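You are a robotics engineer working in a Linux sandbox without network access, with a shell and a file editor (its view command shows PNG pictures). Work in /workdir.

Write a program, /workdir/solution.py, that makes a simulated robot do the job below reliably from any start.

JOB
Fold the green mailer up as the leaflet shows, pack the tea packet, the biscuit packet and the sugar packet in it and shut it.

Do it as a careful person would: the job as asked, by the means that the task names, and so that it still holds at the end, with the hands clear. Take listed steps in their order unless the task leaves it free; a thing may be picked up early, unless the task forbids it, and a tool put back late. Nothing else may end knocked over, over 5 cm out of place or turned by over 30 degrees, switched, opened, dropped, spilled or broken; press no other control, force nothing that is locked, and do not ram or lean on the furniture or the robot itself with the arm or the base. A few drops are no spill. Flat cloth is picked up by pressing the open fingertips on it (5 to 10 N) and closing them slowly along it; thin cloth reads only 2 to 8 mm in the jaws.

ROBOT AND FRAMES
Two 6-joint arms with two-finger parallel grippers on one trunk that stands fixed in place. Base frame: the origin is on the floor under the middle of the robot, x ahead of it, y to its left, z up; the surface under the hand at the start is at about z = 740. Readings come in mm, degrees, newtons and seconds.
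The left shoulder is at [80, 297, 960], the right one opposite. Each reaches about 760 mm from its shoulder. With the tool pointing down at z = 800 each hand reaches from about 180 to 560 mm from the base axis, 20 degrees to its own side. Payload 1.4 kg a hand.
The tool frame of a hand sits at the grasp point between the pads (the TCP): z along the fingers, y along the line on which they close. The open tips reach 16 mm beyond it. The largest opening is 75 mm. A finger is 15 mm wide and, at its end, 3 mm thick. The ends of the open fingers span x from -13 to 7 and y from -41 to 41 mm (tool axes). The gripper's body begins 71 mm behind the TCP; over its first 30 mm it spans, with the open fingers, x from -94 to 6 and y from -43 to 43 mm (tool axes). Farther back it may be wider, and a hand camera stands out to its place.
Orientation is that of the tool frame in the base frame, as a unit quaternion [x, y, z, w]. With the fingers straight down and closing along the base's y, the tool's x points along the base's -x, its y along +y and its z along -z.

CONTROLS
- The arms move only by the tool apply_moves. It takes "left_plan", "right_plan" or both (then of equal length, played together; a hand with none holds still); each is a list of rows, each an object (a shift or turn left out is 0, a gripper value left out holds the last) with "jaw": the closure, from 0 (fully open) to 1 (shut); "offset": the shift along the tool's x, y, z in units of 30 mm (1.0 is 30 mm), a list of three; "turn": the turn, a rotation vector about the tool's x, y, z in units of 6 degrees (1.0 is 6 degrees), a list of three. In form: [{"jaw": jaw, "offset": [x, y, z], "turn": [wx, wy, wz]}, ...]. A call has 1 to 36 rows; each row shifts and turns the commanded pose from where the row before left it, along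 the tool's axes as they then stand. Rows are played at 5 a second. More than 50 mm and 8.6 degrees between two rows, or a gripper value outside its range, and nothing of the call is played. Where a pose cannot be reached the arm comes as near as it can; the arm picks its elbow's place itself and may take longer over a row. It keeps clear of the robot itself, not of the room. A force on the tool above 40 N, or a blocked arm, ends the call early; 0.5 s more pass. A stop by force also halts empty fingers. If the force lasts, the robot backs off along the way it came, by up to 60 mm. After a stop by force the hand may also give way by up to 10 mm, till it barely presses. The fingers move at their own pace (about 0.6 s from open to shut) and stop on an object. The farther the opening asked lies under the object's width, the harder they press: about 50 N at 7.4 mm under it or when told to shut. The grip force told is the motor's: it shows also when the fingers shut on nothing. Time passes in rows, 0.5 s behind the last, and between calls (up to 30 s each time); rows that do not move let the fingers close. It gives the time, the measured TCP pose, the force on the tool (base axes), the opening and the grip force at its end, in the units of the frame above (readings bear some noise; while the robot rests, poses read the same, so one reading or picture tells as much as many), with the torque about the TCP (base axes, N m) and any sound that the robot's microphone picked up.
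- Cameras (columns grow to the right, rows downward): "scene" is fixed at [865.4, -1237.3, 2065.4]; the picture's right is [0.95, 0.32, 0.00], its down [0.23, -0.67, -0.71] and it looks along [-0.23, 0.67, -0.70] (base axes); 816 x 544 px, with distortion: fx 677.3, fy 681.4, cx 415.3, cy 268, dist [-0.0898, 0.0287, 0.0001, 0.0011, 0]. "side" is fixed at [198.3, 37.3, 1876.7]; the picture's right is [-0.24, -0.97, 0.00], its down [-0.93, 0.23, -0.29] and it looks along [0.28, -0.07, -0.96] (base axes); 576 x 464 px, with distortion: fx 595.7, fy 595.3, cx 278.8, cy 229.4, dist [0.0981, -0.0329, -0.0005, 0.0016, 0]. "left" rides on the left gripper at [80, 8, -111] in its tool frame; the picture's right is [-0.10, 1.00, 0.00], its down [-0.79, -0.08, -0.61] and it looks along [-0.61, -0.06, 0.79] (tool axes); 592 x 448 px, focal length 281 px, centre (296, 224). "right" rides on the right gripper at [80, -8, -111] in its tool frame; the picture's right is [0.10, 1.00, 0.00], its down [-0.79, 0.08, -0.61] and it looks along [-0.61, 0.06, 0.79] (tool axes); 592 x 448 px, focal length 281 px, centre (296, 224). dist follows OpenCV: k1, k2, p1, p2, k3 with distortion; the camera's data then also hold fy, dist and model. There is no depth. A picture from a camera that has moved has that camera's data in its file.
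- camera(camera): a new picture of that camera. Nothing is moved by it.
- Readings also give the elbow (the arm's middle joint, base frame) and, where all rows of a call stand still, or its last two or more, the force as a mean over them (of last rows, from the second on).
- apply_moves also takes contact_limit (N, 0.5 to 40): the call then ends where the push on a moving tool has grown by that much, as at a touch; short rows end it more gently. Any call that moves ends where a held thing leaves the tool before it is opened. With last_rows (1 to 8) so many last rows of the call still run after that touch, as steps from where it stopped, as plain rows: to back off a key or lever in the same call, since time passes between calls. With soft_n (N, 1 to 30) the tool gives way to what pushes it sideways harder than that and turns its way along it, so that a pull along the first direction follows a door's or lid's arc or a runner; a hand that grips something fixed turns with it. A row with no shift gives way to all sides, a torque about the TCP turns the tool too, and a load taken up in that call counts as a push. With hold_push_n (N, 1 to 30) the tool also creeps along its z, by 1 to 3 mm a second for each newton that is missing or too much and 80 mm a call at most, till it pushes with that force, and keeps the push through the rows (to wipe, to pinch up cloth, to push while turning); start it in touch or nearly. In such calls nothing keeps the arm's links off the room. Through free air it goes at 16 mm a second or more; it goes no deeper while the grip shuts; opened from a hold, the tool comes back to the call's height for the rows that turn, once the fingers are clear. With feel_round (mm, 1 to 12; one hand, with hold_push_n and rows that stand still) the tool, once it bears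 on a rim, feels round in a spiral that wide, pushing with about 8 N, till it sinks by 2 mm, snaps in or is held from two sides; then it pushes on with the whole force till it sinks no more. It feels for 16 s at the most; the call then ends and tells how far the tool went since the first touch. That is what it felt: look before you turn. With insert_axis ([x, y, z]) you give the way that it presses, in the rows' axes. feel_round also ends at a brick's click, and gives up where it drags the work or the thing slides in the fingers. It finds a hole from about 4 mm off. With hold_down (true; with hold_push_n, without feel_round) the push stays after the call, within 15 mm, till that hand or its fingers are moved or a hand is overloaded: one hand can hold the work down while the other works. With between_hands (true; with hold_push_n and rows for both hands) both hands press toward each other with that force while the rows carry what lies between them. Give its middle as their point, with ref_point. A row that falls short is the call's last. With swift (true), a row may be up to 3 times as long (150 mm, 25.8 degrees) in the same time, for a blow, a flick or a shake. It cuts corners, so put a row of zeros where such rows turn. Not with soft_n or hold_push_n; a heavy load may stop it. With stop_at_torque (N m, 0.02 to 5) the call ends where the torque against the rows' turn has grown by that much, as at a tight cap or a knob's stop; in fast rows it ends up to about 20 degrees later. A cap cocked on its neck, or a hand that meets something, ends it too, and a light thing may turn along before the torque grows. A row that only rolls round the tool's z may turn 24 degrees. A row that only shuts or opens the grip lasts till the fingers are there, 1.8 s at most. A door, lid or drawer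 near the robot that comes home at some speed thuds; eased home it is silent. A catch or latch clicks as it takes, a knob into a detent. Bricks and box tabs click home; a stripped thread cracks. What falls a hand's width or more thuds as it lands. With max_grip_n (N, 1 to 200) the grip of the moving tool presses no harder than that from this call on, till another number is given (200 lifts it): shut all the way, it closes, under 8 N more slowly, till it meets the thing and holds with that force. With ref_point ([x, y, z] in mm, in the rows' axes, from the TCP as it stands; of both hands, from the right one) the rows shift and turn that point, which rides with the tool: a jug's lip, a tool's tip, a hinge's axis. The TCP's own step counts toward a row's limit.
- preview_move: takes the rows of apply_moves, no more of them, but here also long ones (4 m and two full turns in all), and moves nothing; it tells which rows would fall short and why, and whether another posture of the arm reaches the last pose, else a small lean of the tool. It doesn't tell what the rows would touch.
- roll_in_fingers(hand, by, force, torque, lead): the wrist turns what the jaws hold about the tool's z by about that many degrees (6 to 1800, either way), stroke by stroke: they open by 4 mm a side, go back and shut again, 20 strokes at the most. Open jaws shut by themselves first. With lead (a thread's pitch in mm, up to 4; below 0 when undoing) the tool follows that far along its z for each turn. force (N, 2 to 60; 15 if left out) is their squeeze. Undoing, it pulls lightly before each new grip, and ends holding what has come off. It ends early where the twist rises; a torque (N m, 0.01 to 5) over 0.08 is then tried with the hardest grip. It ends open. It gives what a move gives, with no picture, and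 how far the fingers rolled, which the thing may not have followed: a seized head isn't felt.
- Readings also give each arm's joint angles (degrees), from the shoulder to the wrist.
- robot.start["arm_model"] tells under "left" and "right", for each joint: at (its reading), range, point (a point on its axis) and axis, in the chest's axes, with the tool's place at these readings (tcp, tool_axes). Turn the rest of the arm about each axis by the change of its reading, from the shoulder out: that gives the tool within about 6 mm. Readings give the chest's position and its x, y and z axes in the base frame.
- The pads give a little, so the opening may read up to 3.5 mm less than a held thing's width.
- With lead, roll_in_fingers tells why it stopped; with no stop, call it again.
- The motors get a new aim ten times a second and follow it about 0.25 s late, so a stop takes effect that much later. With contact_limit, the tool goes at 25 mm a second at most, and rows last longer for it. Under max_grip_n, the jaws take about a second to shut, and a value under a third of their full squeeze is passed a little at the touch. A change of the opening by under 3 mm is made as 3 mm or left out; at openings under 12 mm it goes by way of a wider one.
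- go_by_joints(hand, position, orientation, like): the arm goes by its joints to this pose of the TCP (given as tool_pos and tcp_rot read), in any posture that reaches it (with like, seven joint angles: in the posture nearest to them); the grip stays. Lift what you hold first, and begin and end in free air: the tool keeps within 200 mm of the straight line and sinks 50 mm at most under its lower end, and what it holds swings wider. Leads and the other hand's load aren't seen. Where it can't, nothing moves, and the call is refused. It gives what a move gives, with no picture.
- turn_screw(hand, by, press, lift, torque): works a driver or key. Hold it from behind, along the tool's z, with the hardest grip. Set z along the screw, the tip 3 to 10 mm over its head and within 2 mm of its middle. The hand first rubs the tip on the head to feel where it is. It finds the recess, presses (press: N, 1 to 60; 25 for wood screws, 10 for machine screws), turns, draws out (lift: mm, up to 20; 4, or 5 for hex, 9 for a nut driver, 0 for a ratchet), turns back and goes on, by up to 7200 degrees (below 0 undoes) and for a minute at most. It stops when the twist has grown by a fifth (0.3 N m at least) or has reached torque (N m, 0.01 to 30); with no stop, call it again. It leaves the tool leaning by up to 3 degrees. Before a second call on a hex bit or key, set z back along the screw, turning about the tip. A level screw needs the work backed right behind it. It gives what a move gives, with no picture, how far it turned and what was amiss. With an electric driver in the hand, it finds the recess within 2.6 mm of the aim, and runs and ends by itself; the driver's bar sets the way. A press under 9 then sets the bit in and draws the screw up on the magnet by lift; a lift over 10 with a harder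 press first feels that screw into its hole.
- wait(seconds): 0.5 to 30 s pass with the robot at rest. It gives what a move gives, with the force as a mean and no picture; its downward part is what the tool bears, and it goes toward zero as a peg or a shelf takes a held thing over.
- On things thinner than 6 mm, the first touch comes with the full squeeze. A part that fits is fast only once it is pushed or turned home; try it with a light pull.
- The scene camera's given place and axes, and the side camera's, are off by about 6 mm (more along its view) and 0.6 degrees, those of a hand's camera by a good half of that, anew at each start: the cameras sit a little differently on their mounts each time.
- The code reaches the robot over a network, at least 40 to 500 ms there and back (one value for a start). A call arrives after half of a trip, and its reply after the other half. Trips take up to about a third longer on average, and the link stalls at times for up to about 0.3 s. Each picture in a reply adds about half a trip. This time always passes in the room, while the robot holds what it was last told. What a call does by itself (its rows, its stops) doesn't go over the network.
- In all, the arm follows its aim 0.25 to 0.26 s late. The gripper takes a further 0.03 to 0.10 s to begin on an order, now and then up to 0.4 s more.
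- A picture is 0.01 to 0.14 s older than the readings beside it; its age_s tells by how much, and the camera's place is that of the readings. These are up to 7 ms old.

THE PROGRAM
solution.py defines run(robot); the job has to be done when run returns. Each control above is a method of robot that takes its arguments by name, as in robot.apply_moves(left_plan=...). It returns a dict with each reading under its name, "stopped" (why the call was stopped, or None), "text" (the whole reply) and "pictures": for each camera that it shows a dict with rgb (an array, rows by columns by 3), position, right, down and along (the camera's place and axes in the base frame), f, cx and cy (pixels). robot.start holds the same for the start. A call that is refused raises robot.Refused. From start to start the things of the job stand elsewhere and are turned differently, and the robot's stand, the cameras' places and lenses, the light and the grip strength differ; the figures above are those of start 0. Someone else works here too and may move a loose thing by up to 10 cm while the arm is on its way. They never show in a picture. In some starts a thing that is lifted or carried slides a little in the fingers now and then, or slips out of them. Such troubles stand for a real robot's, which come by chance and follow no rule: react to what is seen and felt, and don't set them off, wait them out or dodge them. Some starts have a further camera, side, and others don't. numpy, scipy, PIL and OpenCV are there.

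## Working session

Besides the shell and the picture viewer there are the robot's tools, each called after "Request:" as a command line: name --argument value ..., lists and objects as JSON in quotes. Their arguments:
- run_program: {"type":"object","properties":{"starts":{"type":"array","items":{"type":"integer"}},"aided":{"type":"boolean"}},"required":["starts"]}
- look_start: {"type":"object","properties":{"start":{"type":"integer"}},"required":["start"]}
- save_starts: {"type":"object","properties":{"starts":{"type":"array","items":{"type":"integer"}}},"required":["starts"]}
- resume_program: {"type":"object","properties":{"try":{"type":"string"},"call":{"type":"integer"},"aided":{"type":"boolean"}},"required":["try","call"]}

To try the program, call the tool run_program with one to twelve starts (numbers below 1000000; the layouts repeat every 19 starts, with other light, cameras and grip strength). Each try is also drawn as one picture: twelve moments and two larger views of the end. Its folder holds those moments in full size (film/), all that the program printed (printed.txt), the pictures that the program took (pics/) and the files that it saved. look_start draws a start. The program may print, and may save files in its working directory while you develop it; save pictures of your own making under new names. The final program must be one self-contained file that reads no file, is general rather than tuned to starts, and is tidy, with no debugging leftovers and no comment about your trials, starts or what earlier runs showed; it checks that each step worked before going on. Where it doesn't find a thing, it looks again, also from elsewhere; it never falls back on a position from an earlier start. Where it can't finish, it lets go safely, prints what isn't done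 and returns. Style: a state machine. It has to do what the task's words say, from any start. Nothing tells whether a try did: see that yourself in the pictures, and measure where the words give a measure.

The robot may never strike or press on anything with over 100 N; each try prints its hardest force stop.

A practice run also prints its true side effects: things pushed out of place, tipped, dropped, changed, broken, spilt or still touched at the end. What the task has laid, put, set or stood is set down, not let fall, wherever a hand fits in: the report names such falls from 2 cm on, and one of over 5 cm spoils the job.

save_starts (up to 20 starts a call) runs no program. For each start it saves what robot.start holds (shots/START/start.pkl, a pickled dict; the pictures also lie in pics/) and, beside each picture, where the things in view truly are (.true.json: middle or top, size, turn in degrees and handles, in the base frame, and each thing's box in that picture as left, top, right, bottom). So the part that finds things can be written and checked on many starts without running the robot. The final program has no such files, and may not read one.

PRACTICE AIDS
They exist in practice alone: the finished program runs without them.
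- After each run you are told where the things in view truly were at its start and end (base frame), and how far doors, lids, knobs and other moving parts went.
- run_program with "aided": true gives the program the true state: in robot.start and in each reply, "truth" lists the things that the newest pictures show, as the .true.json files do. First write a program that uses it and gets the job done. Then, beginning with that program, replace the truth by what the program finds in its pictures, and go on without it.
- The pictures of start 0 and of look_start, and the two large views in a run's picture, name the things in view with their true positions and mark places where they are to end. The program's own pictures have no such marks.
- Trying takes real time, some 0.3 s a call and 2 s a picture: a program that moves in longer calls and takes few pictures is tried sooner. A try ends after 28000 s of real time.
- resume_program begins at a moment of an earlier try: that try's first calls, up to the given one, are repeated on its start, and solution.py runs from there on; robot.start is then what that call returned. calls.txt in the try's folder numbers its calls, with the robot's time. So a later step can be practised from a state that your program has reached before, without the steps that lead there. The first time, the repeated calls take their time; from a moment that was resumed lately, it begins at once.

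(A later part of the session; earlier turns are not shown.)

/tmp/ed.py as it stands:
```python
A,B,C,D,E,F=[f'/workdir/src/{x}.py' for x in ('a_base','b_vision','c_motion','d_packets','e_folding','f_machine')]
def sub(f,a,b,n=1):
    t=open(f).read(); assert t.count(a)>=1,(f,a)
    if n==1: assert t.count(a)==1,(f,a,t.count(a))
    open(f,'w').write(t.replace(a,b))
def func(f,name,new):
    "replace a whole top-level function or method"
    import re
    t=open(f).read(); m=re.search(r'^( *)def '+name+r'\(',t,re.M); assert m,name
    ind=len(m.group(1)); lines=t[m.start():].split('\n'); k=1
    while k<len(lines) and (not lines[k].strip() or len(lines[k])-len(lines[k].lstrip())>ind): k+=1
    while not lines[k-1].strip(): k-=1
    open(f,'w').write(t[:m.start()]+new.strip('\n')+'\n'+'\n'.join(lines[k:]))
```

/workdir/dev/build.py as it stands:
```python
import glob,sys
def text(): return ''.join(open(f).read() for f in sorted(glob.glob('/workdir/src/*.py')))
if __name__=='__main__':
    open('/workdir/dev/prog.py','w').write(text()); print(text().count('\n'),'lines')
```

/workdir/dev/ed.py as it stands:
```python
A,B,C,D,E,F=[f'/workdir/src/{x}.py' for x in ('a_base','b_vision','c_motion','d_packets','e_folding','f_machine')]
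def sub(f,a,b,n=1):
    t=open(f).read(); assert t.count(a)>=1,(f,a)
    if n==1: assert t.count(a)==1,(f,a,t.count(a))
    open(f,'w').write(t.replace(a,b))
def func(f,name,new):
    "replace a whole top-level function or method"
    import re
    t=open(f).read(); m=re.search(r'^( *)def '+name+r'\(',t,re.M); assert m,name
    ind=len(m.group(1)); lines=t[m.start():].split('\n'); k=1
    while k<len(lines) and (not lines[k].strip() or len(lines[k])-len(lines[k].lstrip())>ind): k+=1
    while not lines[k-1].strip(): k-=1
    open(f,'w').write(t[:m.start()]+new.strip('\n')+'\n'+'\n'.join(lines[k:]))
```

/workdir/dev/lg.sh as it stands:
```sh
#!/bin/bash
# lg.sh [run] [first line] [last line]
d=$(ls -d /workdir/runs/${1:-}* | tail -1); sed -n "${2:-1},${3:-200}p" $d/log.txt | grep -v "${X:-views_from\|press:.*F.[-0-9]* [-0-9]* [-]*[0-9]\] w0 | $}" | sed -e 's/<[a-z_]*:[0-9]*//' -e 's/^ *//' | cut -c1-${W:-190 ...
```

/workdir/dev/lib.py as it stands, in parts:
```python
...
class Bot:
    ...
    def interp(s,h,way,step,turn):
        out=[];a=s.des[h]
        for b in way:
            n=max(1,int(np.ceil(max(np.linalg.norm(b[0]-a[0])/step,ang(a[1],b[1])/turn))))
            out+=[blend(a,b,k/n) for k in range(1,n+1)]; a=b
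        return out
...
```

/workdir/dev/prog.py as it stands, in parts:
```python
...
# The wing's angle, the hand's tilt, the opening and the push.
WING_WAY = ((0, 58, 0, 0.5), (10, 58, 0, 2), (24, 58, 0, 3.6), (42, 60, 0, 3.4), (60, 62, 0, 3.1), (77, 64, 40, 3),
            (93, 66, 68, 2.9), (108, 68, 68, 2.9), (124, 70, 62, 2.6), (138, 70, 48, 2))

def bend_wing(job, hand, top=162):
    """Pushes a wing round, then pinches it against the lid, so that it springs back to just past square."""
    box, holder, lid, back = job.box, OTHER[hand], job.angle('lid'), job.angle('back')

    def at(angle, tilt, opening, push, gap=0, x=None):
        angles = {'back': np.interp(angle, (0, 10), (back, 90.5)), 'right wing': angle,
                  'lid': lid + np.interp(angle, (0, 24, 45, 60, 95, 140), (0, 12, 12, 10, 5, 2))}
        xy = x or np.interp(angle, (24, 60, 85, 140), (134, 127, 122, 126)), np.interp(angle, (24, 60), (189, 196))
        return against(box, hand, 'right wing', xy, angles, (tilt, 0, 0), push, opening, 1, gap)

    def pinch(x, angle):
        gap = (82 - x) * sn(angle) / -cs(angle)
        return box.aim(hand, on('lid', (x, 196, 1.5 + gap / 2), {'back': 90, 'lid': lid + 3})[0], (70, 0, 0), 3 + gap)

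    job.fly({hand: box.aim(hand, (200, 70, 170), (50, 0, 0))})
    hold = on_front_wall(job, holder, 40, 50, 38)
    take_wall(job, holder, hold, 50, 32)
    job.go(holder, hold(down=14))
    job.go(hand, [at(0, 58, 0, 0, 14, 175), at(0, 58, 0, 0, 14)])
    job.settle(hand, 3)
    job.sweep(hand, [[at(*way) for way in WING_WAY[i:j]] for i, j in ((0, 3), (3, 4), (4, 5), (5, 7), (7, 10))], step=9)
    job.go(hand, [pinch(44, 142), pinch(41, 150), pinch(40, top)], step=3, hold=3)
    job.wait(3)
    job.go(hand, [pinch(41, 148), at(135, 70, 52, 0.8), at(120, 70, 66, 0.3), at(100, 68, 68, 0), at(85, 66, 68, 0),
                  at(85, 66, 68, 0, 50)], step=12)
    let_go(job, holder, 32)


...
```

```bash
cd /workdir; n=$(grep -n "STATE side_walls" runs/093_start38/log.txt | head -1 | cut -d: -f1); W=230 dev/lg.sh 093_start38 $n $((n+110))
```

```text
STATE side_walls call 258 t 563 clock 20:52:54
259 raise_side:1530  l at[286 4 87] e[1 -2 -3] F[-2 -2 1] w0.0 g36 | 
260 take_wall:1439  r at[44 -63 115] e[1 -2 -4] F[2 -3 0] w43.9 g0 | 
263 take_wall:1441  r at[44 -62 41] e[1 0 -2] F[-1 0 1] w43.9 g0 | 
264 grip:871  r at[44 -62 42] e[1 -1 -1] F[0 0 0] w4.4 g1 | 
265 wait 0.5 w0.0,2.3 | fron=90
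267 raise_side:1538  r at[54 -55 57] e[3 -1 -5] F[-2 2 -2] w2.3 g47 | fron=91 Route=8 box(422,4,760,-91,9)
268 raise_side:1539  l at[215 9 24] e[3 3 -1] F[3 3 -2] w0.0 g36 | box(422,2,760,-91,9)
269 raise_side:1540  r at[42 -59 43] e[-1 1 -1] F[2 0 17] w2.3 g47 | fron=90 Loute=13 Lrim=8 Route=1 Linne=7 box(421,6,742,-91,0)
270 raise_side:1542  l at[206 17 57] e[1 0 -3] F[3 2 -2] w64.4 g0 r at[42 -59 43] e[-1 1 -1] F[4 -1 18] w2.3 g47 | Loute=34 Lrim=10 Linne=9
271 raise_side:1542  l at[120 14 104] e[-1 -3 -4] F[1 4 0] w64.4 g0 r at[41 -60 42] e[-2 0 -1] F[3 1 18] w2.3 g48 | LFear=89 Loute=86 Lrim=6 Linne=5
272 raise_side:1543  l at[104 12 101] e[3 -4 -7] F[4 -1 -1] w64.4 g0 r at[42 -61 42] e[-1 -1 -1] F[4 0 18] w2.3 g47 | Loute=90 Lrim=15 Linne=12
273 wait 5 w64.4,2.3 | 
274 raise_side:1545  l at[240 15 89] e[0 -2 -2] F[0 0 -2] w64.4 g0 r at[42 -59 42] e[-1 0 -1] F[0 2 19] w2.3 g47 | LFear=87 Loute=49 Lrim=1 Linne=1
275 let_go:1448  r at[44 -61 42] e[1 -2 -1] F[1 -1 -1] w2.3 g47 | 
276 grip:871  r at[43 -62 43] e[0 -2 0] F[0 1 -2] w36.1 g0 | 
278 let_go:1451  r at[82 -60 95] e[2 -1 0] F[-1 0 -1] w36.1 g0 | 
STATE side_walls call 278 t 612 clock 20:54:28
LOOK 0.9s 281 conf 0.95 box (421.0, 7.0, 741.0, -91.0, 0) err [-3.8 -1.7] -0.3 | fron?=90 back?=76 lid?=-8 Loute=48 LFear=87 LBear=90 RFear=84 RBear?=91 Rwing=-16
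282 right_back_wall:1556  r at[73 1 97] e[1 -1 -3] F[2 -3 2] w59.8 g0 | 
283 right_back_wall:1557  r at[73 6 83] e[1 -2 -3] F[-1 -3 2] w59.8 g0 | 
285 right_back_wall:1559  r at[66 15 81] e[-6 7 11] F[0 -1 13] w59.6 g0 | RBear=101 box(421,7,743,-91,2)
286 right_back_wall:1560  r at[61 -6 76] e[-11 -1 8] F[0 1 9] w59.8 g0 | back=92 RBear=106 box(422,7,741,-91,0)
287 right_back_wall:1561  r at[63 -5 73] e[-9 0 5] F[0 1 8] w47.6 g0 | RBear=102
288 rise:882  r at[67 -11 99] e[-5 -6 4] F[0 -1 -2] w47.6 g0 | back=86 RBear=91
STATE side_walls call 288 t 633 clock 20:54:56
LOOK 0.3s 291 conf 0.94 box (422.0, 6.0, 741.0, -91.0, 0) err [-3.9 -1.5] 0.2 | fron?=90 back?=86 lid?=-8 Loute=48 LFear=87 LBear=90 RFear=84 RBear?=91 Rwing=-16
292 roll_side:1571  l at[222 16 126] e[2 -1 -4] F[-1 -3 0] w63.7 g0 | 
293 take_wall:1439  r at[43 -60 116] e[0 -1 -2] F[3 -3 0] w43.9 g0 | 
294 take_wall:1441  r at[44 -59 41] e[1 -1 -2] F[0 0 1] w43.9 g0 | 
295 grip:871  r at[44 -58 43] e[1 0 0] F[0 -1 -1] w10.8 g0 | 
298 roll_side:1572  r at[40 -59 43] e[-3 1 -1] F[0 1 19] w2.3 g50 | 
299 roll_side:1576  l at[217 16 49] e[1 -1 -2] F[0 0 2] w63.7 g0 | 
300 roll_side:1577  l at[119 14 104] e[-2 -3 -4] F[1 4 -1] w63.7 g0 r at[39 -59 43] e[-4 1 0] F[2 0 20] w2.3 g51 | LFear=90 Loute=90 Lrim=3
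301 roll_side:1577  l at[94 8 92] e[6 -6 -10] F[3 -1 2] w63.7 g0 r at[39 -59 43] e[-4 1 0] F[2 0 19] w2.3 g51 | Lrim=47 Linne=13
302 roll_side:1578  l at[89 6 76] e[1 -5 -5] F[4 -3 3] w63.7 g0 r at[39 -58 44] e[-4 2 0] F[1 0 18] w2.3 g50 | Lrim=81 Linne=11
303 roll_side:1578  l at[71 2 55] e[-11 -7 -3] F[2 -3 3] w63.9 g0 r at[39 -58 44] e[-4 2 1] F[1 0 18] w2.3 g50 | Lrim=96 Linne=19
304 roll_side:1578  l at[70 2 31] e[-16 -4 -2] F[2 -3 3] w56.4 g0 r at[39 -59 44] e[-4 1 0] F[3 0 18] w2.3 g50 | Lrim=98 Linne=39
305 roll_side:1584  l at[69 6 25] e[0 -5 -1] F[3 -3 1] w50.6 g0 | Linne=45
306 let_go:1448  r at[42 -60 43] e[-1 0 0] F[0 0 -2] w2.3 g50 | 
307 grip:871  r at[44 -59 44] e[1 0 0] F[0 0 -2] w36.1 g0 | 
308 wait 0.5 w50.6,36.1 | box(424,7,741,-91,0)
309 let_go:1451  r at[81 -62 95] e[0 -2 0] F[-1 -1 -2] w36.1 g0 | 
310 right_back_wall:1556  r at[73 2 96] e[1 0 -4] F[-1 0 1] w60.3 g0 | 
311 right_back_wall:1557  r at[72 6 83] e[0 -2 -3] F[-1 -3 2] w60.3 g0 | 
315 right_back_wall:1559  r at[68 13 80] e[-4 5 10] F[0 -3 13] w59.8 g0 | RBear=98
316 right_back_wall:1560  r at[65 6 78] e[-7 11 10] F[1 3 9] w60.0 g0 | back=91
317 right_back_wall:1561  r at[65 8 77] e[-7 13 9] F[1 3 8] w48.3 g0 | 
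318 seat_side:1598  l at[78 11 19] e[-2 0 -2] F[-3 0 18] w29.9 g0 | Lrim=92 Linne=71
319 seat_side:1599  l at[82 9 19] e[2 -2 -4] F[1 0 1] w30.1 g1 | 
! 320 stopped in row 5 (left hand): the held thing left the tool; the commanded pose is now the measured one
323 seat_side:1601  r at[67 5 74] e[-5 10 6] F[0 0 11] w48.3 g1 | Lrim=69 Linne=109 RBear=91 box(423,5,742,-92,0)
324 seat_side:1601  l at[88 9 21] e[-1 -2 -2] F[-2 3 -2] w10.8 g3 | 
324 seat_side:1601  l at[88 9 21] e[-1 -2 -2] F[-2 3 -2] w10.8 g3 | 
325 seat_side:1602  l at[85 9 19] e[-5 -2 -2] F[0 0 25] w10.8 g3 | 
326 seat_side:1603  l at[81 11 22] e[-7 0 1] F[1 -2 24] w13.8 g0 | 
! 327 stopped in row 11 (left hand): the held thing left the tool; the commanded pose is now the measured one
330 seat_side:1601  r at[67 5 74] e[-5 10 6] F[1 2 11] w48.3 g1 | Linne=111
! 331 stopped in row 12 (left hand): the held thing left the tool; the commanded pose is now the measured one
334   r at[68 4 74] e[-4 9 6] F[-1 2 10] w48.3 g1 | RBear=88
! 335 stopped in row 12 (left hand): the held thing left the tool; the commanded pose is now the measured one
337   l at[89 10 21] e[0 0 0] F[0 1 -1] w9.2 g3 | RBear=87
337 seat_side:1601  l at[89 10 21] e[0 0 0] F[0 1 -1] w9.2 g3 | 
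337 seat_side:1601  l at[89 10 21] e[0 0 0] F[0 1 -1] w9.2 g3 | 
side_walls: stopped in row 12 (left hand): the held thing left the tool; the commanded pose is now the measured one
340 back_off:1947  l at[89 10 20] e[0 0 -1] F[0 1 1] w75.0 g0 r at[68 2 75] e[-1 -1 1] F[1 0 -1] w75.0 g0 | Loute=88 Linne=82 box(428,4,741,-89,0)
341 back_off:1948  l at[90 -30 78] e[1 -2 -2] F[-3 3 -2] w75.0 g0 r at[132 -8 104] e[2 -4 -3] F[0 -1 -2] w75.0 g0 | Loute=78 Lrim=54 Linne=64 back=88 LBear=88 RBear=73 box(393,30,751,-85,4)
STATE side_walls call 341 t 734 clock 20:58:23
! 348 stopped in row 6 (left hand): the held thing left the tool; the commanded pose is now the measured one
LOOK 6.0s 353 conf 0.60 box (270.0, 181.0, 741.0, -119.0, 0) err [ 22.2 -15. ] 0.6 | fron=89 back=73(+25) lid=-9(-23) Loute=47(-15) Lrim=18(+65) Linne=70(+23) LFear=86(-3) LBear=90(-3) RFear?=83 RBear?=73(+15) Rwing=-16
354 make_room:1014  l at[144 -81 189] e[0 -2 -1] F[0 1 2] w0.0 g39 | 
355 take_wall:1439  r at[33 -60 113] e[-2 -1 -11] F[3 1 0] w43.9 g0 | 
358 take_wall:1441  r at[37 -58 47] e[2 2 -1] F[1 0 1] w43.9 g0 | fron=88
359 grip:871  r at[39 -60 47] e[4 -1 -1] F[1 0 1] w20.2 g0 | 
side_walls: the fingers missed the wall
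364 back_off:1947  l at[142 -82 188] e[0 0 0] F[0 0 -1] w0.0 g39 r at[45 -59 42] e[6 1 -6] F[-2 0 0] w0.7 g0 | 
365 back_off:1948  l at[159 -91 256] e[-1 -1 0] F[-3 -1 -1] w0.0 g39 r at[35 -59 113] e[-4 1 -6] F[1 0 -1] w0.7 g0 | 
STATE side_walls call 365 t 775 clock 20:59:30
LOOK 0.4s 368 conf 0.73 box (270.0, 181.0, 741.0, -119.0, 0) err [ 18.1 -14.3] -0.4 | fron=88(-24) back=73(+22) lid=-9(-23) Loute=47(-19) Lrim=18(+50) Linne=70(+22) LFear=85(+5) LBear=90(-5) RFear?=83 RBear?=74(+15) Rwing=-16
369 make_room:1014  l at[142 -80 189] e[-1 -2 -1] F[-2 -2 -2] w0.0 g38 | 
370 take_wall:1439  r at[40 -77 106] e[5 3 -12] F[2 1 0] w44.4 g0 | 
! 371 right hand out of reach, approached as far as the arm can: row 1 (row 1: the arm would meet the robot's body; short by 18.0 mm and 4.0 degrees)
side_walls: a hand met something
376 back_off:1947  l at[142 -80 190] e[0 0 0] F[0 0 -1] w0.0 g39 r at[42 -76 119] e[1 0 1] F[-3 0 0] w74.5 g0 | 
! 377 right hand out of reach, approached as far as the arm can: row 1 (row 1: the arm would meet the robot's body; short by 12.0 mm and 2.0 degrees)
379 back_off:1948  l at[142 -80 191] e[0 0 0] F[-1 -1 -2] w0.0 g39 r at[39 -76 128] e[0 0 0] F[2 1 0] w74.5 g0 | 
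GIVEUP side_walls Halt('a pose was out of reach')
END 379 t 798 20:59:56 {'find the flat mailer': 1, 'put the biscuit packet aside': 1, 'put the tea packet aside': 1, 'put the sugar packet aside': 1, 'move the blank into place': 2, 'measure the arms against the blank': 1, 'lift a
```

```bash
cd /workdir; for s in 39 46 50 25 26; do echo == $s; n=$(grep -n "STATE lid" runs/093_start$s/log.txt | head -1 | cut -d: -f1); W=150 dev/lg.sh 093_start$s $((n-1)) $((n+24)) | grep -v "make_room\|:1701\|:1702" | sed -e 's/tea([^)]*)//; s/biscuit([^)]*)//; s/sugar([^)]*)//; s/tea(.*//; s/bis.*//; s/sug.*//'; done
```

```text
== 39
LOOK 0.5s 597 conf 0.87 box (428.0, 7.0, 741.0, -91.0, 0) err [-4.4 -2.1] -0.6 | fron?=90 back?=90 tuck=53 Loute=90 Lrim=91 Linne=89 LFear=90 LBear?=9
STATE lid call 597 t 1289 clock 21:17:47
602 shut_lid:1704  r at[11 60 226] e[1 1 -1] F[-1 5 1] w71.7 g0 | tuck=57 lid=2
603 shut_lid:1705  r at[12 29 203] e[2 0 -4] F[-1 3 1] w71.7 g0 | tuck=75 lid=10 back=91
604 shut_lid:1706  r at[12 16 178] e[2 -7 -6] F[2 -5 2] w66.4 g1 | tuck=95
605 shut_lid:1707  r at[11 17 171] e[1 -6 -3] F[2 -4 2] w56.6 g0 | tuck=102
606 shut_lid:1708  r at[13 20 158] e[3 -4 -3] F[1 -6 3] w50.1 g1 | tuck=115 lid=14
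607 shut_lid:1710  r at[10 -3 146] e[0 -5 -3] F[-1 3 5] w50.1 g2 | lid=30
608 shut_lid:1710  r at[11 -20 127] e[1 -3 -4] F[-1 2 2] w50.4 g3 | lid=46
609 shut_lid:1710  r at[9 -29 109] e[-1 0 1] F[0 -1 4] w50.1 g1 | lid=59 box(431,8,741,-91,0)   
610 shut_lid:1710  r at[6 -30 101] e[-4 3 7] F[2 1 5] w49.8 g0 | tuck=114 lid=65 box(436,11,741,-91,0)   s
611 shut_lid:1711  r at[8 -37 105] e[-2 9 6] F[1 -2 3] w60.2 g1 | tuck=105 lid=67 fron=89
612 shut_lid:1712  r at[6 -50 76] e[-4 9 3] F[1 0 13] w70.3 g1 | tuck=88 lid=91 box(434,10,741,-92,0)  
613 wait 30 w0.0,70.6 | 
614 rise:882  r at[11 -58 151] e[1 0 1] F[1 0 -2] w70.3 g0 | 
STATE lid call 614 t 1356 clock 21:19:59
LOOK 0.7s 617 conf 0.84 box (434.0, 10.0, 741.0, -92.0, 0) err [-4.5 -2.5] -0.0 | fron?=89 back?=91 lid?=92 tuck?=88 Loute=90 Lrim=91 Linne=89 LFear=9
END 617 t 1360 21:20:08 {'find the flat mailer': 1, 'put the tea packet aside': 1, 'put the 
== 46
LOOK 0.6s 532 conf 0.87 box (426.0, 12.0, 741.0, -93.0, 0) err [-5.8 -6.1] 0.3 | fron?=90 back?=90 tuck=52 Loute=90 Lrim=90 Linne=90 LFear=90 LBear?=9
STATE lid call 532 t 1209 clock 21:12:25
537 shut_lid:1704  r at[11 61 226] e[1 3 0] F[-1 5 0] w72.1 g0 | 
538 shut_lid:1705  r at[11 29 204] e[1 0 -2] F[-1 4 2] w71.7 g0 | back=91 lid=12 tuck=70
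539 shut_lid:1706  r at[10 16 178] e[0 -7 -6] F[1 -6 1] w66.0 g1 | tuck=94
540 shut_lid:1707  r at[11 15 169] e[1 -8 -5] F[2 -4 1] w56.4 g0 | tuck=103
541 shut_lid:1708  r at[12 19 160] e[2 -5 -1] F[2 -5 4] w50.0 g2 | lid=13 tuck=114
542 shut_lid:1710  r at[10 -3 148] e[0 -5 -1] F[0 2 5] w50.0 g3 | lid=29
543 shut_lid:1710  r at[10 -20 129] e[0 -4 -2] F[-1 1 1] w50.0 g3 | lid=45
544 shut_lid:1710  r at[8 -29 109] e[-2 0 1] F[0 0 4] w49.6 g1 | lid=59 box(430,14,741,-93,0)   
545 shut_lid:1710  r at[6 -30 100] e[-4 3 6] F[1 -1 6] w49.6 g0 | lid=65 tuck=113 box(434,15,741,-94,0)  
546 shut_lid:1711  r at[8 -37 105] e[-2 10 6] F[2 -2 3] w60.2 g1 | fron=89 lid=67 tuck=105
547 shut_lid:1712  r at[8 -48 76] e[-2 10 3] F[2 -1 12] w70.4 g1 | lid=91 tuck=88
548 wait 30 w0.0,70.4 | 
549 rise:882  r at[10 -57 152] e[0 1 2] F[0 0 -1] w70.4 g0 | 
STATE lid call 549 t 1278 clock 21:14:15
LOOK 0.7s 552 conf 0.85 box (433.0, 15.0, 741.0, -94.0, 0) err [-5.9 -4.3] 0.3 | fron?=89 back?=91 lid?=92 tuck?=88 Loute=90 Lrim=90 Linne=90 LFear=90
END 552 t 1283 21:14:23 {'find the flat mailer': 1, 'put the tea packet aside': 1, 'put the 
== 50
LOOK 0.6s 534 conf 0.88 box (429.0, 8.0, 741.0, -90.0, 0) err [-2.9  1.1] -0.6 | fron?=90 back?=90 tuck=52 Loute=90 Lrim=89 Linne=90 LFear=90 LBear?=9
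STATE lid call 534 t 1209 clock 21:12:57
541 shut_lid:1704  r at[10 60 225] e[0 2 -2] F[-2 5 2] w71.9 g0 | 
542 shut_lid:1705  r at[10 30 202] e[0 1 -5] F[-1 4 2] w71.9 g0 | back=91 lid=14 tuck=66
543 shut_lid:1706  r at[8 19 180] e[-2 -4 -3] F[2 -4 1] w66.1 g0 | tuck=87
544 shut_lid:1707  r at[8 18 173] e[-2 -5 -1] F[1 -5 2] w56.3 g1 | tuck=96
545 shut_lid:1708  r at[10 17 157] e[0 -7 -4] F[1 -5 3] w49.6 g1 | lid=18 tuck=115
546 shut_lid:1710  r at[8 -7 140] e[-2 -9 -9] F[-1 2 3] w49.6 g1 | lid=33
547 shut_lid:1710  r at[8 -21 123] e[-2 -5 -7] F[-2 2 1] w49.6 g1 | lid=48
548 shut_lid:1710  r at[7 -30 106] e[-3 -1 -2] F[1 -1 4] w49.6 g1 | lid=60 tuck=113 box(432,9,741,-91,0)  
549 shut_lid:1710  r at[5 -32 97] e[-5 1 3] F[0 1 4] w49.6 g0 | lid=65 tuck=112 box(436,11,741,-91,0)   su
550 shut_lid:1711  r at[8 -38 103] e[-2 8 4] F[2 -3 3] w60.0 g0 | tuck=105 box(435,9,741,-91,0)  
551 shut_lid:1712  r at[7 -49 72] e[-3 9 0] F[1 0 9] w70.2 g2 | lid=91 tuck=88 
552 wait 30 w0.0,70.2 | 
553 rise:882  r at[9 -55 150] e[-1 3 0] F[0 0 -2] w69.9 g0 | 
STATE lid call 553 t 1281 clock 21:14:53
LOOK 1.8s 556 conf 0.84 box (434.0, 9.0, 741.0, -91.0, 0) err [-3.2  0.2] 179.4 | fron?=89 back?=91 lid?=91(+5) tuck?=88(-33) Loute=90 Lrim=89 Linne=9
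END 556 t 1286 21:15:01 {'find the flat mailer': 1, 'put the tea packet aside': 1, 'put the 
== 25
LOOK 0.5s 577 conf 0.88 box (424.0, 9.0, 741.0, -91.0, 0) err [-4.7 -0.5] -0.2 | fron?=90 back?=90 tuck=52 Loute=90 Lrim=89 Linne=90 LFear=90 LBear?=9
STATE lid call 577 t 1383 clock 21:19:39
582 shut_lid:1704  r at[10 61 226] e[0 2 -1] F[-1 4 0] w72.0 g0 | 
583 shut_lid:1705  r at[11 29 205] e[1 -1 -2] F[-2 3 2] w72.0 g0 | tuck=68 lid=12 back=91
584 shut_lid:1706  r at[12 15 177] e[2 -9 -7] F[1 -4 2] w66.4 g0 | tuck=92 lid=14
585 shut_lid:1707  r at[12 14 169] e[2 -10 -5] F[2 -6 1] w57.5 g0 | tuck=100
586 shut_lid:1708  r at[13 15 155] e[3 -10 -6] F[1 -6 3] w49.8 g1 | tuck=112 lid=19 box(426,10,741,-91,0)  
587 shut_lid:1710  r at[10 -6 142] e[0 -8 -8] F[-2 4 3] w49.8 g1 | tuck=114 lid=34
588 shut_lid:1710  r at[10 -20 125] e[0 -4 -6] F[-2 1 2] w49.8 g1 | lid=47
589 shut_lid:1710  r at[10 -31 106] e[0 -2 -2] F[1 0 4] w49.8 g1 | tuck=113 lid=60 box(428,10,741,-91,0)  
590 shut_lid:1710  r at[6 -31 99] e[-4 2 5] F[0 -1 4] w49.7 g0 | tuck=112 lid=65 box(433,13,741,-92,0)   
591 shut_lid:1711  r at[9 -40 102] e[-1 7 3] F[1 -2 2] w60.5 g0 | tuck=104 lid=69
592 shut_lid:1712  r at[7 -49 74] e[-3 9 1] F[2 -1 12] w69.6 g0 | tuck=88 lid=91
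593 wait 30 w0.0,69.7 | 
594 rise:882  r at[12 -59 150] e[2 -1 0] F[0 0 -2] w69.4 g0 | 
STATE lid call 594 t 1454 clock 21:22:01
LOOK 0.8s 597 conf 0.76 box (433.0, 12.0, 741.0, -92.0, 0) err [-7.   0.3] 0.2 | fron?=89 back?=91 lid?=91(-4) tuck?=88 Loute=90 Lrim=89 Linne=90 LFea
END 597 t 1459 21:22:09 {'find the flat mailer': 1, 'put the tea packet aside': 1, 'put the 
== 26
LOOK 0.6s 561 conf 0.89 box (428.0, 6.0, 741.0, -91.0, 0) err [-7.1  1.3] -0.3 | fron?=90 back?=90 tuck=52 Loute=90 Lrim=90 Linne=89 LFear=90 LBear?=9
STATE lid call 561 t 1202 clock 21:12:29
568 shut_lid:1704  r at[10 62 224] e[0 2 -3] F[0 3 1] w72.0 g0 | lid=3 tuck=53
569 shut_lid:1705  r at[11 32 205] e[1 2 -3] F[0 5 1] w72.0 g0 | back=91 lid=13 tuck=63
570 shut_lid:1706  r at[10 18 181] e[0 -6 -3] F[1 -4 2] w66.1 g0 | lid=16 tuck=83
571 shut_lid:1707  r at[10 17 173] e[0 -7 -1] F[2 -5 3] w57.2 g1 | tuck=92
572 shut_lid:1708  r at[12 14 157] e[2 -10 -4] F[2 -6 3] w50.8 g1 | lid=21 tuck=109
573 shut_lid:1710  r at[10 -4 143] e[0 -6 -6] F[-2 2 3] w51.1 g1 | lid=32 tuck=112 box(431,7,741,-91,0)   
574 shut_lid:1710  r at[10 -19 125] e[0 -3 -6] F[-2 2 2] w48.2 g0 | lid=46 tuck=114
575 shut_lid:1710  r at[9 -31 106] e[-1 -2 -2] F[0 0 4] w48.4 g1 | lid=59 tuck=113
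576 shut_lid:1710  r at[7 -32 97] e[-3 1 3] F[-1 0 3] w48.8 g2 | lid=65 box(434,8,741,-92,0)   
577 shut_lid:1711  r at[10 -38 104] e[0 9 5] F[3 -3 3] w59.6 g0 | fron=89 tuck=106
578 shut_lid:1712  r at[8 -51 72] e[-2 7 0] F[0 0 8] w69.8 g2 | lid=91 tuck=88
579 wait 30 w0.0,69.8 | 
580 rise:882  r at[11 -59 151] e[1 0 1] F[1 0 -1] w69.7 g0 | 
STATE lid call 580 t 1271 clock 21:14:21
LOOK 0.7s 583 conf 0.84 box (433.0, 7.0, 741.0, -92.0, 0) err [-7.7  1.4] -0.3 | fron?=89 back?=91 lid?=91 tuck?=88 Loute=90 Lrim=90 Linne=89 LFear=90
END 583 t 1276 21:14:28 {'find the flat mailer': 1, 'put the 
```

```bash
cd /workdir; for s in 39 46 50 25 26 29; do echo == $s; grep -h "bend_wing:164[79]" runs/093_start$s/log.txt | sed -e 's/<[a-z_]*:[0-9]*//; s/tea([^)]*)//; s/biscuit([^)]*)//; s/sugar([^)]*)//' | cut -c1-130; done; cat /tmp/c1.py | head -40; cat dev/dry2.py | head -60
```

```text
== 39
   545 bend_wing:1647  r at[45 59 137] e[5 1 -1] F[2 -4 1] w14.8 g1 | lid=-4 Rwing=164 box(423,5,742,-90,0)
   547 bend_wing:1649  r at[142 57 137] e[2 -1 -2] F[-1 -4 0] w69.2 g0 | Rwing=95
   570 bend_wing:1647  l at[44 57 135] e[4 -1 -4] F[2 -3 1] w16.8 g1 | lid=-3 Lwing=162
   572 bend_wing:1649  l at[141 56 137] e[1 -3 -3] F[-1 -3 0] w68.9 g0 | Lwing=95 back=90
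== 46
   486 bend_wing:1647  r at[45 59 137] e[5 -1 -2] F[2 -1 1] w14.6 g1 | lid=-5 Rwing=165
   488 bend_wing:1649  r at[141 60 138] e[1 -1 -2] F[0 -1 1] w68.7 g0 | Rwing=96
   508 bend_wing:1647  l at[46 56 137] e[6 0 -2] F[1 -3 1] w15.3 g2 | Lwing=162 lid=-2
   510 bend_wing:1649  l at[140 54 141] e[0 -4 2] F[-2 -2 0] w69.0 g0 | Lwing=95
== 50
   487 bend_wing:1647  r at[43 61 137] e[3 0 -2] F[3 -4 0] w17.1 g0 | lid=-6 Rwing=164
   489 bend_wing:1649  r at[140 62 140] e[0 -1 -1] F[-1 -5 0] w69.0 g0 | Rwing=96
   510 bend_wing:1647  l at[44 58 135] e[4 0 -4] F[2 -3 1] w14.5 g1 | Lwing=165 lid=-4 
   512 bend_wing:1649  l at[141 57 137] e[1 -1 -2] F[-2 -3 0] w69.3 g0 | Lwing=96
== 25
   528 bend_wing:1647  r at[44 59 136] e[4 -2 -3] F[2 -5 0] w15.0 g1 | lid=-3 Rwing=166
   530 bend_wing:1649  r at[142 62 137] e[2 0 -4] F[1 -2 0] w68.9 g0 | Rwing=97 back=89
   553 bend_wing:1647  l at[44 54 134] e[4 -1 -4] F[1 -4 0] w15.7 g1 | lid=-2 Lwing=162
   555 bend_wing:1649  l at[141 53 134] e[1 -3 -3] F[-2 -4 0] w68.7 g0 | Lwing=95
== 26
   514 bend_wing:1647  r at[43 62 136] e[3 -2 -2] F[2 -3 1] w15.7 g1 | Rwing=166 lid=-6
   516 bend_wing:1649  r at[140 65 141] e[0 1 -2] F[0 -1 1] w68.8 g0 | back=89 Rwing=97
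   536 bend_wing:1647  l at[42 57 136] e[2 -1 -3] F[2 -4 1] w16.0 g1 | Lwing=163 lid=-3
   538 bend_wing:1649  l at[140 58 138] e[0 -1 -2] F[-1 -1 1] w69.1 g0 | Lwing=94
== 29
   593 bend_wing:1647  r at[45 60 136] e[5 2 -3] F[2 -3 1] w16.0 g1 | lid=-4 Rwing=164 box(416,7,742,-89,0)  
   595 bend_wing:1649  r at[141 61 137] e[1 2 -3] F[-1 -5 0] w69.0 g0 | back=90 Rwing=95
   617 bend_wing:1647  l at[45 56 136] e[5 0 -3] F[2 -3 2] w17.2 g1 | Lwing=160 lid=-2
   619 bend_wing:1649  l at[140 53 137] e[1 -4 -1] F[-1 -3 0] w69.2 g0 | Lwing=92
import sys; sys.path.insert(0,'/workdir/dev')
from dry2 import *
box=on_table(420,3,-90)
base={'back':90,'lid':-9,'front':90,'left outer':90,'left rim':90,'left inner':90,'left front ear':90,'left back ear':90}
hold=box.aim(L,(20,20,5),rx(17)@tool(20,0,0)); print('holder',card(*geo.world(L,(hold.p,hold.R),0),box,base,25))
for be in (68,85):
  for a in (40,60,75,90,105,120,135):
    aim=against(box,R,'right front ear',(131,-81),{'front':93,'right front ear':a},look_up(EAR_ATTITUDES['front'],a),3)
    Pts,N=geo.world(R,(aim.p,aim.R),0)
    print(be,a,np.round(box.tip_of(R,aim)),card(Pts,N,box,{**base,'right front ear':max(a,68),'right back ear':be},12))
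import sys,inspect,numpy as np
sys.path.insert(0,'/workdir/dev')
import build; open('/workdir/dev/prog.py','w').write(build.text())
import prog as P, geo, common
from prog import *
np.set_printoptions(precision=0,suppress=True,linewidth=200)
class Refused(Exception): pass
class Fake:
    Refused=Refused
    def __init__(s,start): s.start=start
def card(Pts,N,box,angles,lim):
    out={}
    for n,f in fold(angles,box).items():
        Lc=f.from_room(Pts); dz=np.abs(Lc[:,2]-CARD/2)-CARD/2; m=dz<lim
        if not m.any(): continue
        dp=geo.polydist(PANELS[n].outline,Lc[m,:2]); d=np.where((dp<0)|(dz[m]<0),np.maximum(dp,dz[m]),np.hypot(dp,dz[m])); k=d.argmin()
        if d[k]<lim: out[n]=(round(float(d[k])),str(N[m][k]))
    return out
def boxdist(Pts,c,yaw,size):
    q=np.abs((Pts-c)@rz(yaw))-np.array(size)/2
def reach(h,a):
    q=inverse(h,a.p,a.R)[0]; return 516.3*(1-cs((q[2]-FOREARM_BEND)/2))
def lag(h,a):
    q=inverse(h,a.p,a.R)[0]; c=forward(h,q); t=moments(c,fingertip(c),a.force); w=arm_weight(c)
    cm=q+GIVE*t+np.sign(t)*(STICK+RUB*np.abs(w-t))
    return 46+4.4*norm(a.force)-norm(forward(h,cm).p-c.p),min((cm-LOWEST).min(),(HIGHEST-cm).min())
def commanded(h,a):
    q=inverse(h,a.p,a.R)[0]; c=forward(h,q); return forward(h,q+GIVE*moments(c,fingertip(c),a.force))[:2]
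class Dry(Job):
    CARDS=True; VERB=False
    def __init__(s,n):
        super().__init__(Fake(common.load(n))); t=common.truth(n); s.t=t
        m=t['green mailer']; s.tracker.box=on_table(*m['centre'][:2],m['yaw'])
        s.true={k:Packet(np.array(t[k+' packet']['centre'],float),t[k+' packet']['yaw'],0) for k in PACKETS if k+' packet' in t}
        s.things={k:v for k,v in t.items() if 'mailer' not in k and 'packet' not in k and 'size' in v and 'centre' in v}
        s.before=dict(s.tracker.angles); s.boxbefore=s.box; s.aims=[]; s.rows=0; s.calls=0; s.pics=0; s.waited=0; s.held=None
    def where(s):
        return ' < '.join(f'{f.function}:{f.lineno}' for f in inspect.stack()[2:6] if f.filename.endswith('prog.py') and f.function not in('go','advance','move'))
    def move(s,ways,step=25,turn=6,hold=0,again=1,**o):
        paths={}
        for h,way in ways.items():
            aims=[s.arm[h].goal]+([way] if isinstance(way,Aim) else way)
            paths[h]=[a for x,y in zip(aims,aims[1:]) for a in between(x,y,step,turn)]
        n=max(map(len,paths.values())); s.rows+=n+2+hold; s.calls+=1; warn={}; ingrip='grip' in inspect.stack()[2].function
        def note(k,v,x=''):
            if k not in warn or v<warn[k][0]: warn[k]=(v,x)
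        cb,ca={},{}
        for k in range(n):
            now={h:(paths[h][min(k,len(paths[h])-1)] if h in paths else s.arm[h].goal) for h in HANDS}
            W={}
            for h in HANDS:
                a=now[h]; W[h]=geo.world(h,(a.p,a.R),a.w)
                if h not in paths: continue
                q,m=inverse(h,a.p,a.R)
                if m<5: note('ik '+h,round(m),f'{k}/{n} {q}')
                s.aims.append((h,a,s.box,s.where()))
                rc=reach(h,a)
                if rc<25: note('reach '+h,round(rc),f'{k}/{n}')
                if a.force.any():
```

```bash
cd /workdir; ls runs/093_start29/ | grep -v pkl | head; ls runs/093_start29/film
```

```text
calls.txt
film
film.png
log.txt
pics
printed.txt
solution.py
00_0s.png
01_40s.png
02_89s.png
03_138s.png
04_196s.png
05_310s.png
06_452s.png
07_687s.png
08_804s.png
09_942s.png
10_1161s.png
11_1329s.png
```

```bash
cd /workdir; cat > /tmp/e1.py <<'EOF'
import sys; sys.path.insert(0,'/workdir/dev')
from ed import *
sub(E,'''WING_WAY = ((0, 58, 0, 0.5), (10, 58, 0, 2), (24, 58, 0, 3.6), (42, 60, 0, 3.4), (60, 62, 0, 3.1), (77, 64, 40, 3),
            (93, 66, 68, 2.9), (108, 68, 68, 2.9), (124, 70, 62, 2.6), (138, 70, 48, 2))''',
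'''WING_WAY = ((0, 58, 0, 0.5), (10, 58, 0, 2), (24, 58, 0, 3.6), (42, 60, 20, 3.6), (60, 62, 44, 3.6), (77, 64, 64, 3.5),
            (93, 66, 68, 3.3), (108, 68, 68, 3.1), (124, 70, 62, 2.6), (138, 70, 48, 2))''')
sub(E,"np.interp(angle, (24, 60, 85, 140), (134, 127, 122, 126))","np.interp(angle, (24, 60, 85, 140), (134, 121, 118, 126))")
sub(E,"((0, 3), (3, 4), (4, 5), (5, 7), (7, 10))], step=9)","((0, 3), (3, 4), (4, 5), (5, 7), (7, 10))], step=6)")
sub(E,"top=162","top=166")
EOF
python3 /tmp/e1.py; sed -n 60,140p dev/dry2.py; cat /tmp/d1.py
```

```text
                if a.force.any():
                    lg,mq=lag(h,a)
                    if lg<6: note('lag '+h,round(lg),f'{k}/{n}')
                    if mq<5: note('cmd '+h,round(mq),f'{k}/{n}')
                Pts,N=W[h]; d=np.maximum(Pts[:,0]-153,Pts[:,2]-870)
                if d.min()<10: note('board '+h,round(d.min()),f'{k}/{n} {N[d.argmin()]}')
                z=Pts[:,2]-TABLE; z[np.char.startswith(N,'f')&(N!='fore')]+=12
                if z.min()<8: note('table '+h,round(z.min()),f'{k}/{n} {N[z.argmin()]}')
                for nm,v in s.things.items():
                    d=boxdist(Pts,np.array(v['centre']),v['yaw'],v['size'])
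                    if d.min()<20: note(nm+' '+h,round(d.min()),f'{k}/{n} {N[d.argmin()]}')
                for nm,v in s.true.items():
                    if nm==s.held or nm in s.packed or ingrip: continue
                    d=boxdist(Pts,v.centre,v.yaw,PACKETS[nm])
                    if d.min()<6: note(nm+' '+h,round(d.min()),f'{k}/{n} {N[d.argmin()]}')
                if s.CARDS and step>=30 and not a.force.any() and k>0:
                    for store,ang,bx in ((cb,s.tracker.angles,s.box),):
                        for nm,v in card(Pts,N,bx,ang,7).items():
                            if (h,nm) not in store or v[0]<store[h,nm][0]: store[h,nm]=(*v,f'{k}/{n}')
            if any(a.force.any() for a in now.values()):
                C={h:geo.world(h,commanded(h,now[h]),now[h].w) for h in HANDS}
                d,i=geo.cKDTree(C[L][0]).query(C[R][0],distance_upper_bound=45); j=d.argmin()
                if np.isfinite(d[j]):
                    a,b=C[L][1][i[j]],C[R][1][j]; fing=(a[0]=='f' and a!='fore') or (b[0]=='f' and b!='fore')
                    if d[j]<(8 if fing else 40): note('CMDhands',round(d[j]),f'{k}/{n} {a} {b}')
                for h in paths:
                    Pts,N=C[h]; d=np.maximum(Pts[:,0]-153,Pts[:,2]-870)
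                    if d.min()<10: note('CMDboard '+h,round(d.min()),f'{k}/{n} {N[d.argmin()]}')
            d,i=geo.cKDTree(W[L][0]).query(W[R][0],distance_upper_bound=45); j=d.argmin()
            if np.isfinite(d[j]):
                a,b=W[L][1][i[j]],W[R][1][j]; fing=(a[0]=='f' and a!='fore') or (b[0]=='f' and b!='fore')
                if d[j]<(12 if fing else 40): note('hands',round(d[j]),f'{k}/{n} {a} {b}')
        f=lambda c:' '.join(f'{h[0]}:{nm}={v[0]},{v[1]},{v[2]}' for (h,nm),v in c.items())
        if warn or cb or (s.VERB and (cb or ca)): print('  ',s.where(),'|',' '.join(f'{k}={v[0]}({v[1]})' for k,v in warn.items()),('| '+f(cb)) if cb else '')
        for h,p in paths.items():
            a=s.arm[h]
            if s.held and h==s.holder:
                t=s.true[s.held]; Rm=p[-1].R@a.goal.R.T; s.true[s.held]=Packet(p[-1].p+Rm@(t.centre-a.goal.p),t.yaw+np.degrees(np.arctan2(Rm[1,0],Rm[0,0])),0)
            a.goal=a.sent=p[-1]; a.q=a.plan(a.goal)[0]; a.w=a.goal.w if not(s.held and h==s.holder) else PACKETS[s.held][1]
    def wait(s,t): s.waited+=t; s.calls+=1
    def settle(s,h,within=2,most=0): pass
    def grip(s,h,opening,**k):
        s.go(h,s.goal(h)._replace(w=opening)); s.wait(.5); s.wait(.5); s.clicks=2
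        if opening>20: s.held=None; return opening
        for nm,v in s.true.items():
            if nm not in s.packed and norm(fingertip(s.goal(h))-v.centre)<20: s.held=nm; s.holder=h; s.arm[h].w=PACKETS[nm][1]; return PACKETS[nm][1]
        return 3
    def view(s,c): s.pics+=1; return None
    def calibrate(s,v): return True
    def look(s,*a,**k):
        s.tracker.angles.update(s.expected); s.before=dict(s.tracker.angles); s.boxbefore=s.box; s.views_from(LOOKS[0]); s.choices=None; s.before=dict(s.tracker.angles); s.boxbefore=s.box
def note(job,views,names):
    for n in names: job.packets[n]=job.true[n]
P.note_packets=note
P.near_end=lambda v,n: None
def _inside(job,name):
    hand = min(HANDS, key=lambda hand: norm(job.goal(hand).p - job.box.origin))
    job.fly({hand: job.box.aim(hand, (-40, -5, 125), rx(18) @ tool(0, 0, 0), 75), OTHER[hand]: ROOM.aim(OTHER[hand], *REST)}, hold=2)
    return True
P.lies_inside=_inside
_hook=P.hook
def hook(job,name,spot):
    t=job.true[name]; job.held=None; job.packed.append(name); _hook(job,name,spot); job.packed.remove(name)
    d=spot-t.centre; job.true[name]=t._replace(centre=t.centre+d*min(1,100/norm(d))); print('   hooked',name,t.centre,'->',job.true[name].centre)
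P.hook=hook
def run(n,first='clear_table',last=None,angles={},box=None,packed=False,verb=False):
    j=Dry(n); j.VERB=verb; j.tracker.angles.update(angles); j.before=dict(j.tracker.angles)
    if box: j.tracker.box=j.boxbefore=box; j.true={k:Packet(np.array(c,float),0,0) for k,c in zip(PACKETS,((400,450,748),(480,450,748),(420,-410,748)))}; j.views_from(LOOKS[0])
    else:
        for p in SURVEY: j.views_from(p)
    note(j,None,PACKETS); st=getattr(P,first)
    while st and st.__name__!=last:
        if j.choices is not None: j.look()
        print(st.__name__,j.box.origin[:2],round(j.box.yaw)) if j.CARDS else 0
        st=st(j)
    print('layout',n,'rows',j.rows,'calls',j.calls,'pics',j.pics,'wait',j.waited,'tries',j.tries,{k:(v.centre[:2],round(wrap(v.yaw,180))) for k,v in j.true.items()})
    return j
if __name__=='__main__': run(int(sys.argv[1]),last=(sys.argv[2:] or [None])[0])
import sys; sys.path.insert(0,'/workdir/dev')
import dry2
from dry2 import *
j=dry2.run(12,'calibrate',sys.argv[1] if len(sys.argv)>1 else None,box=P.PRYING_PLACE)
```

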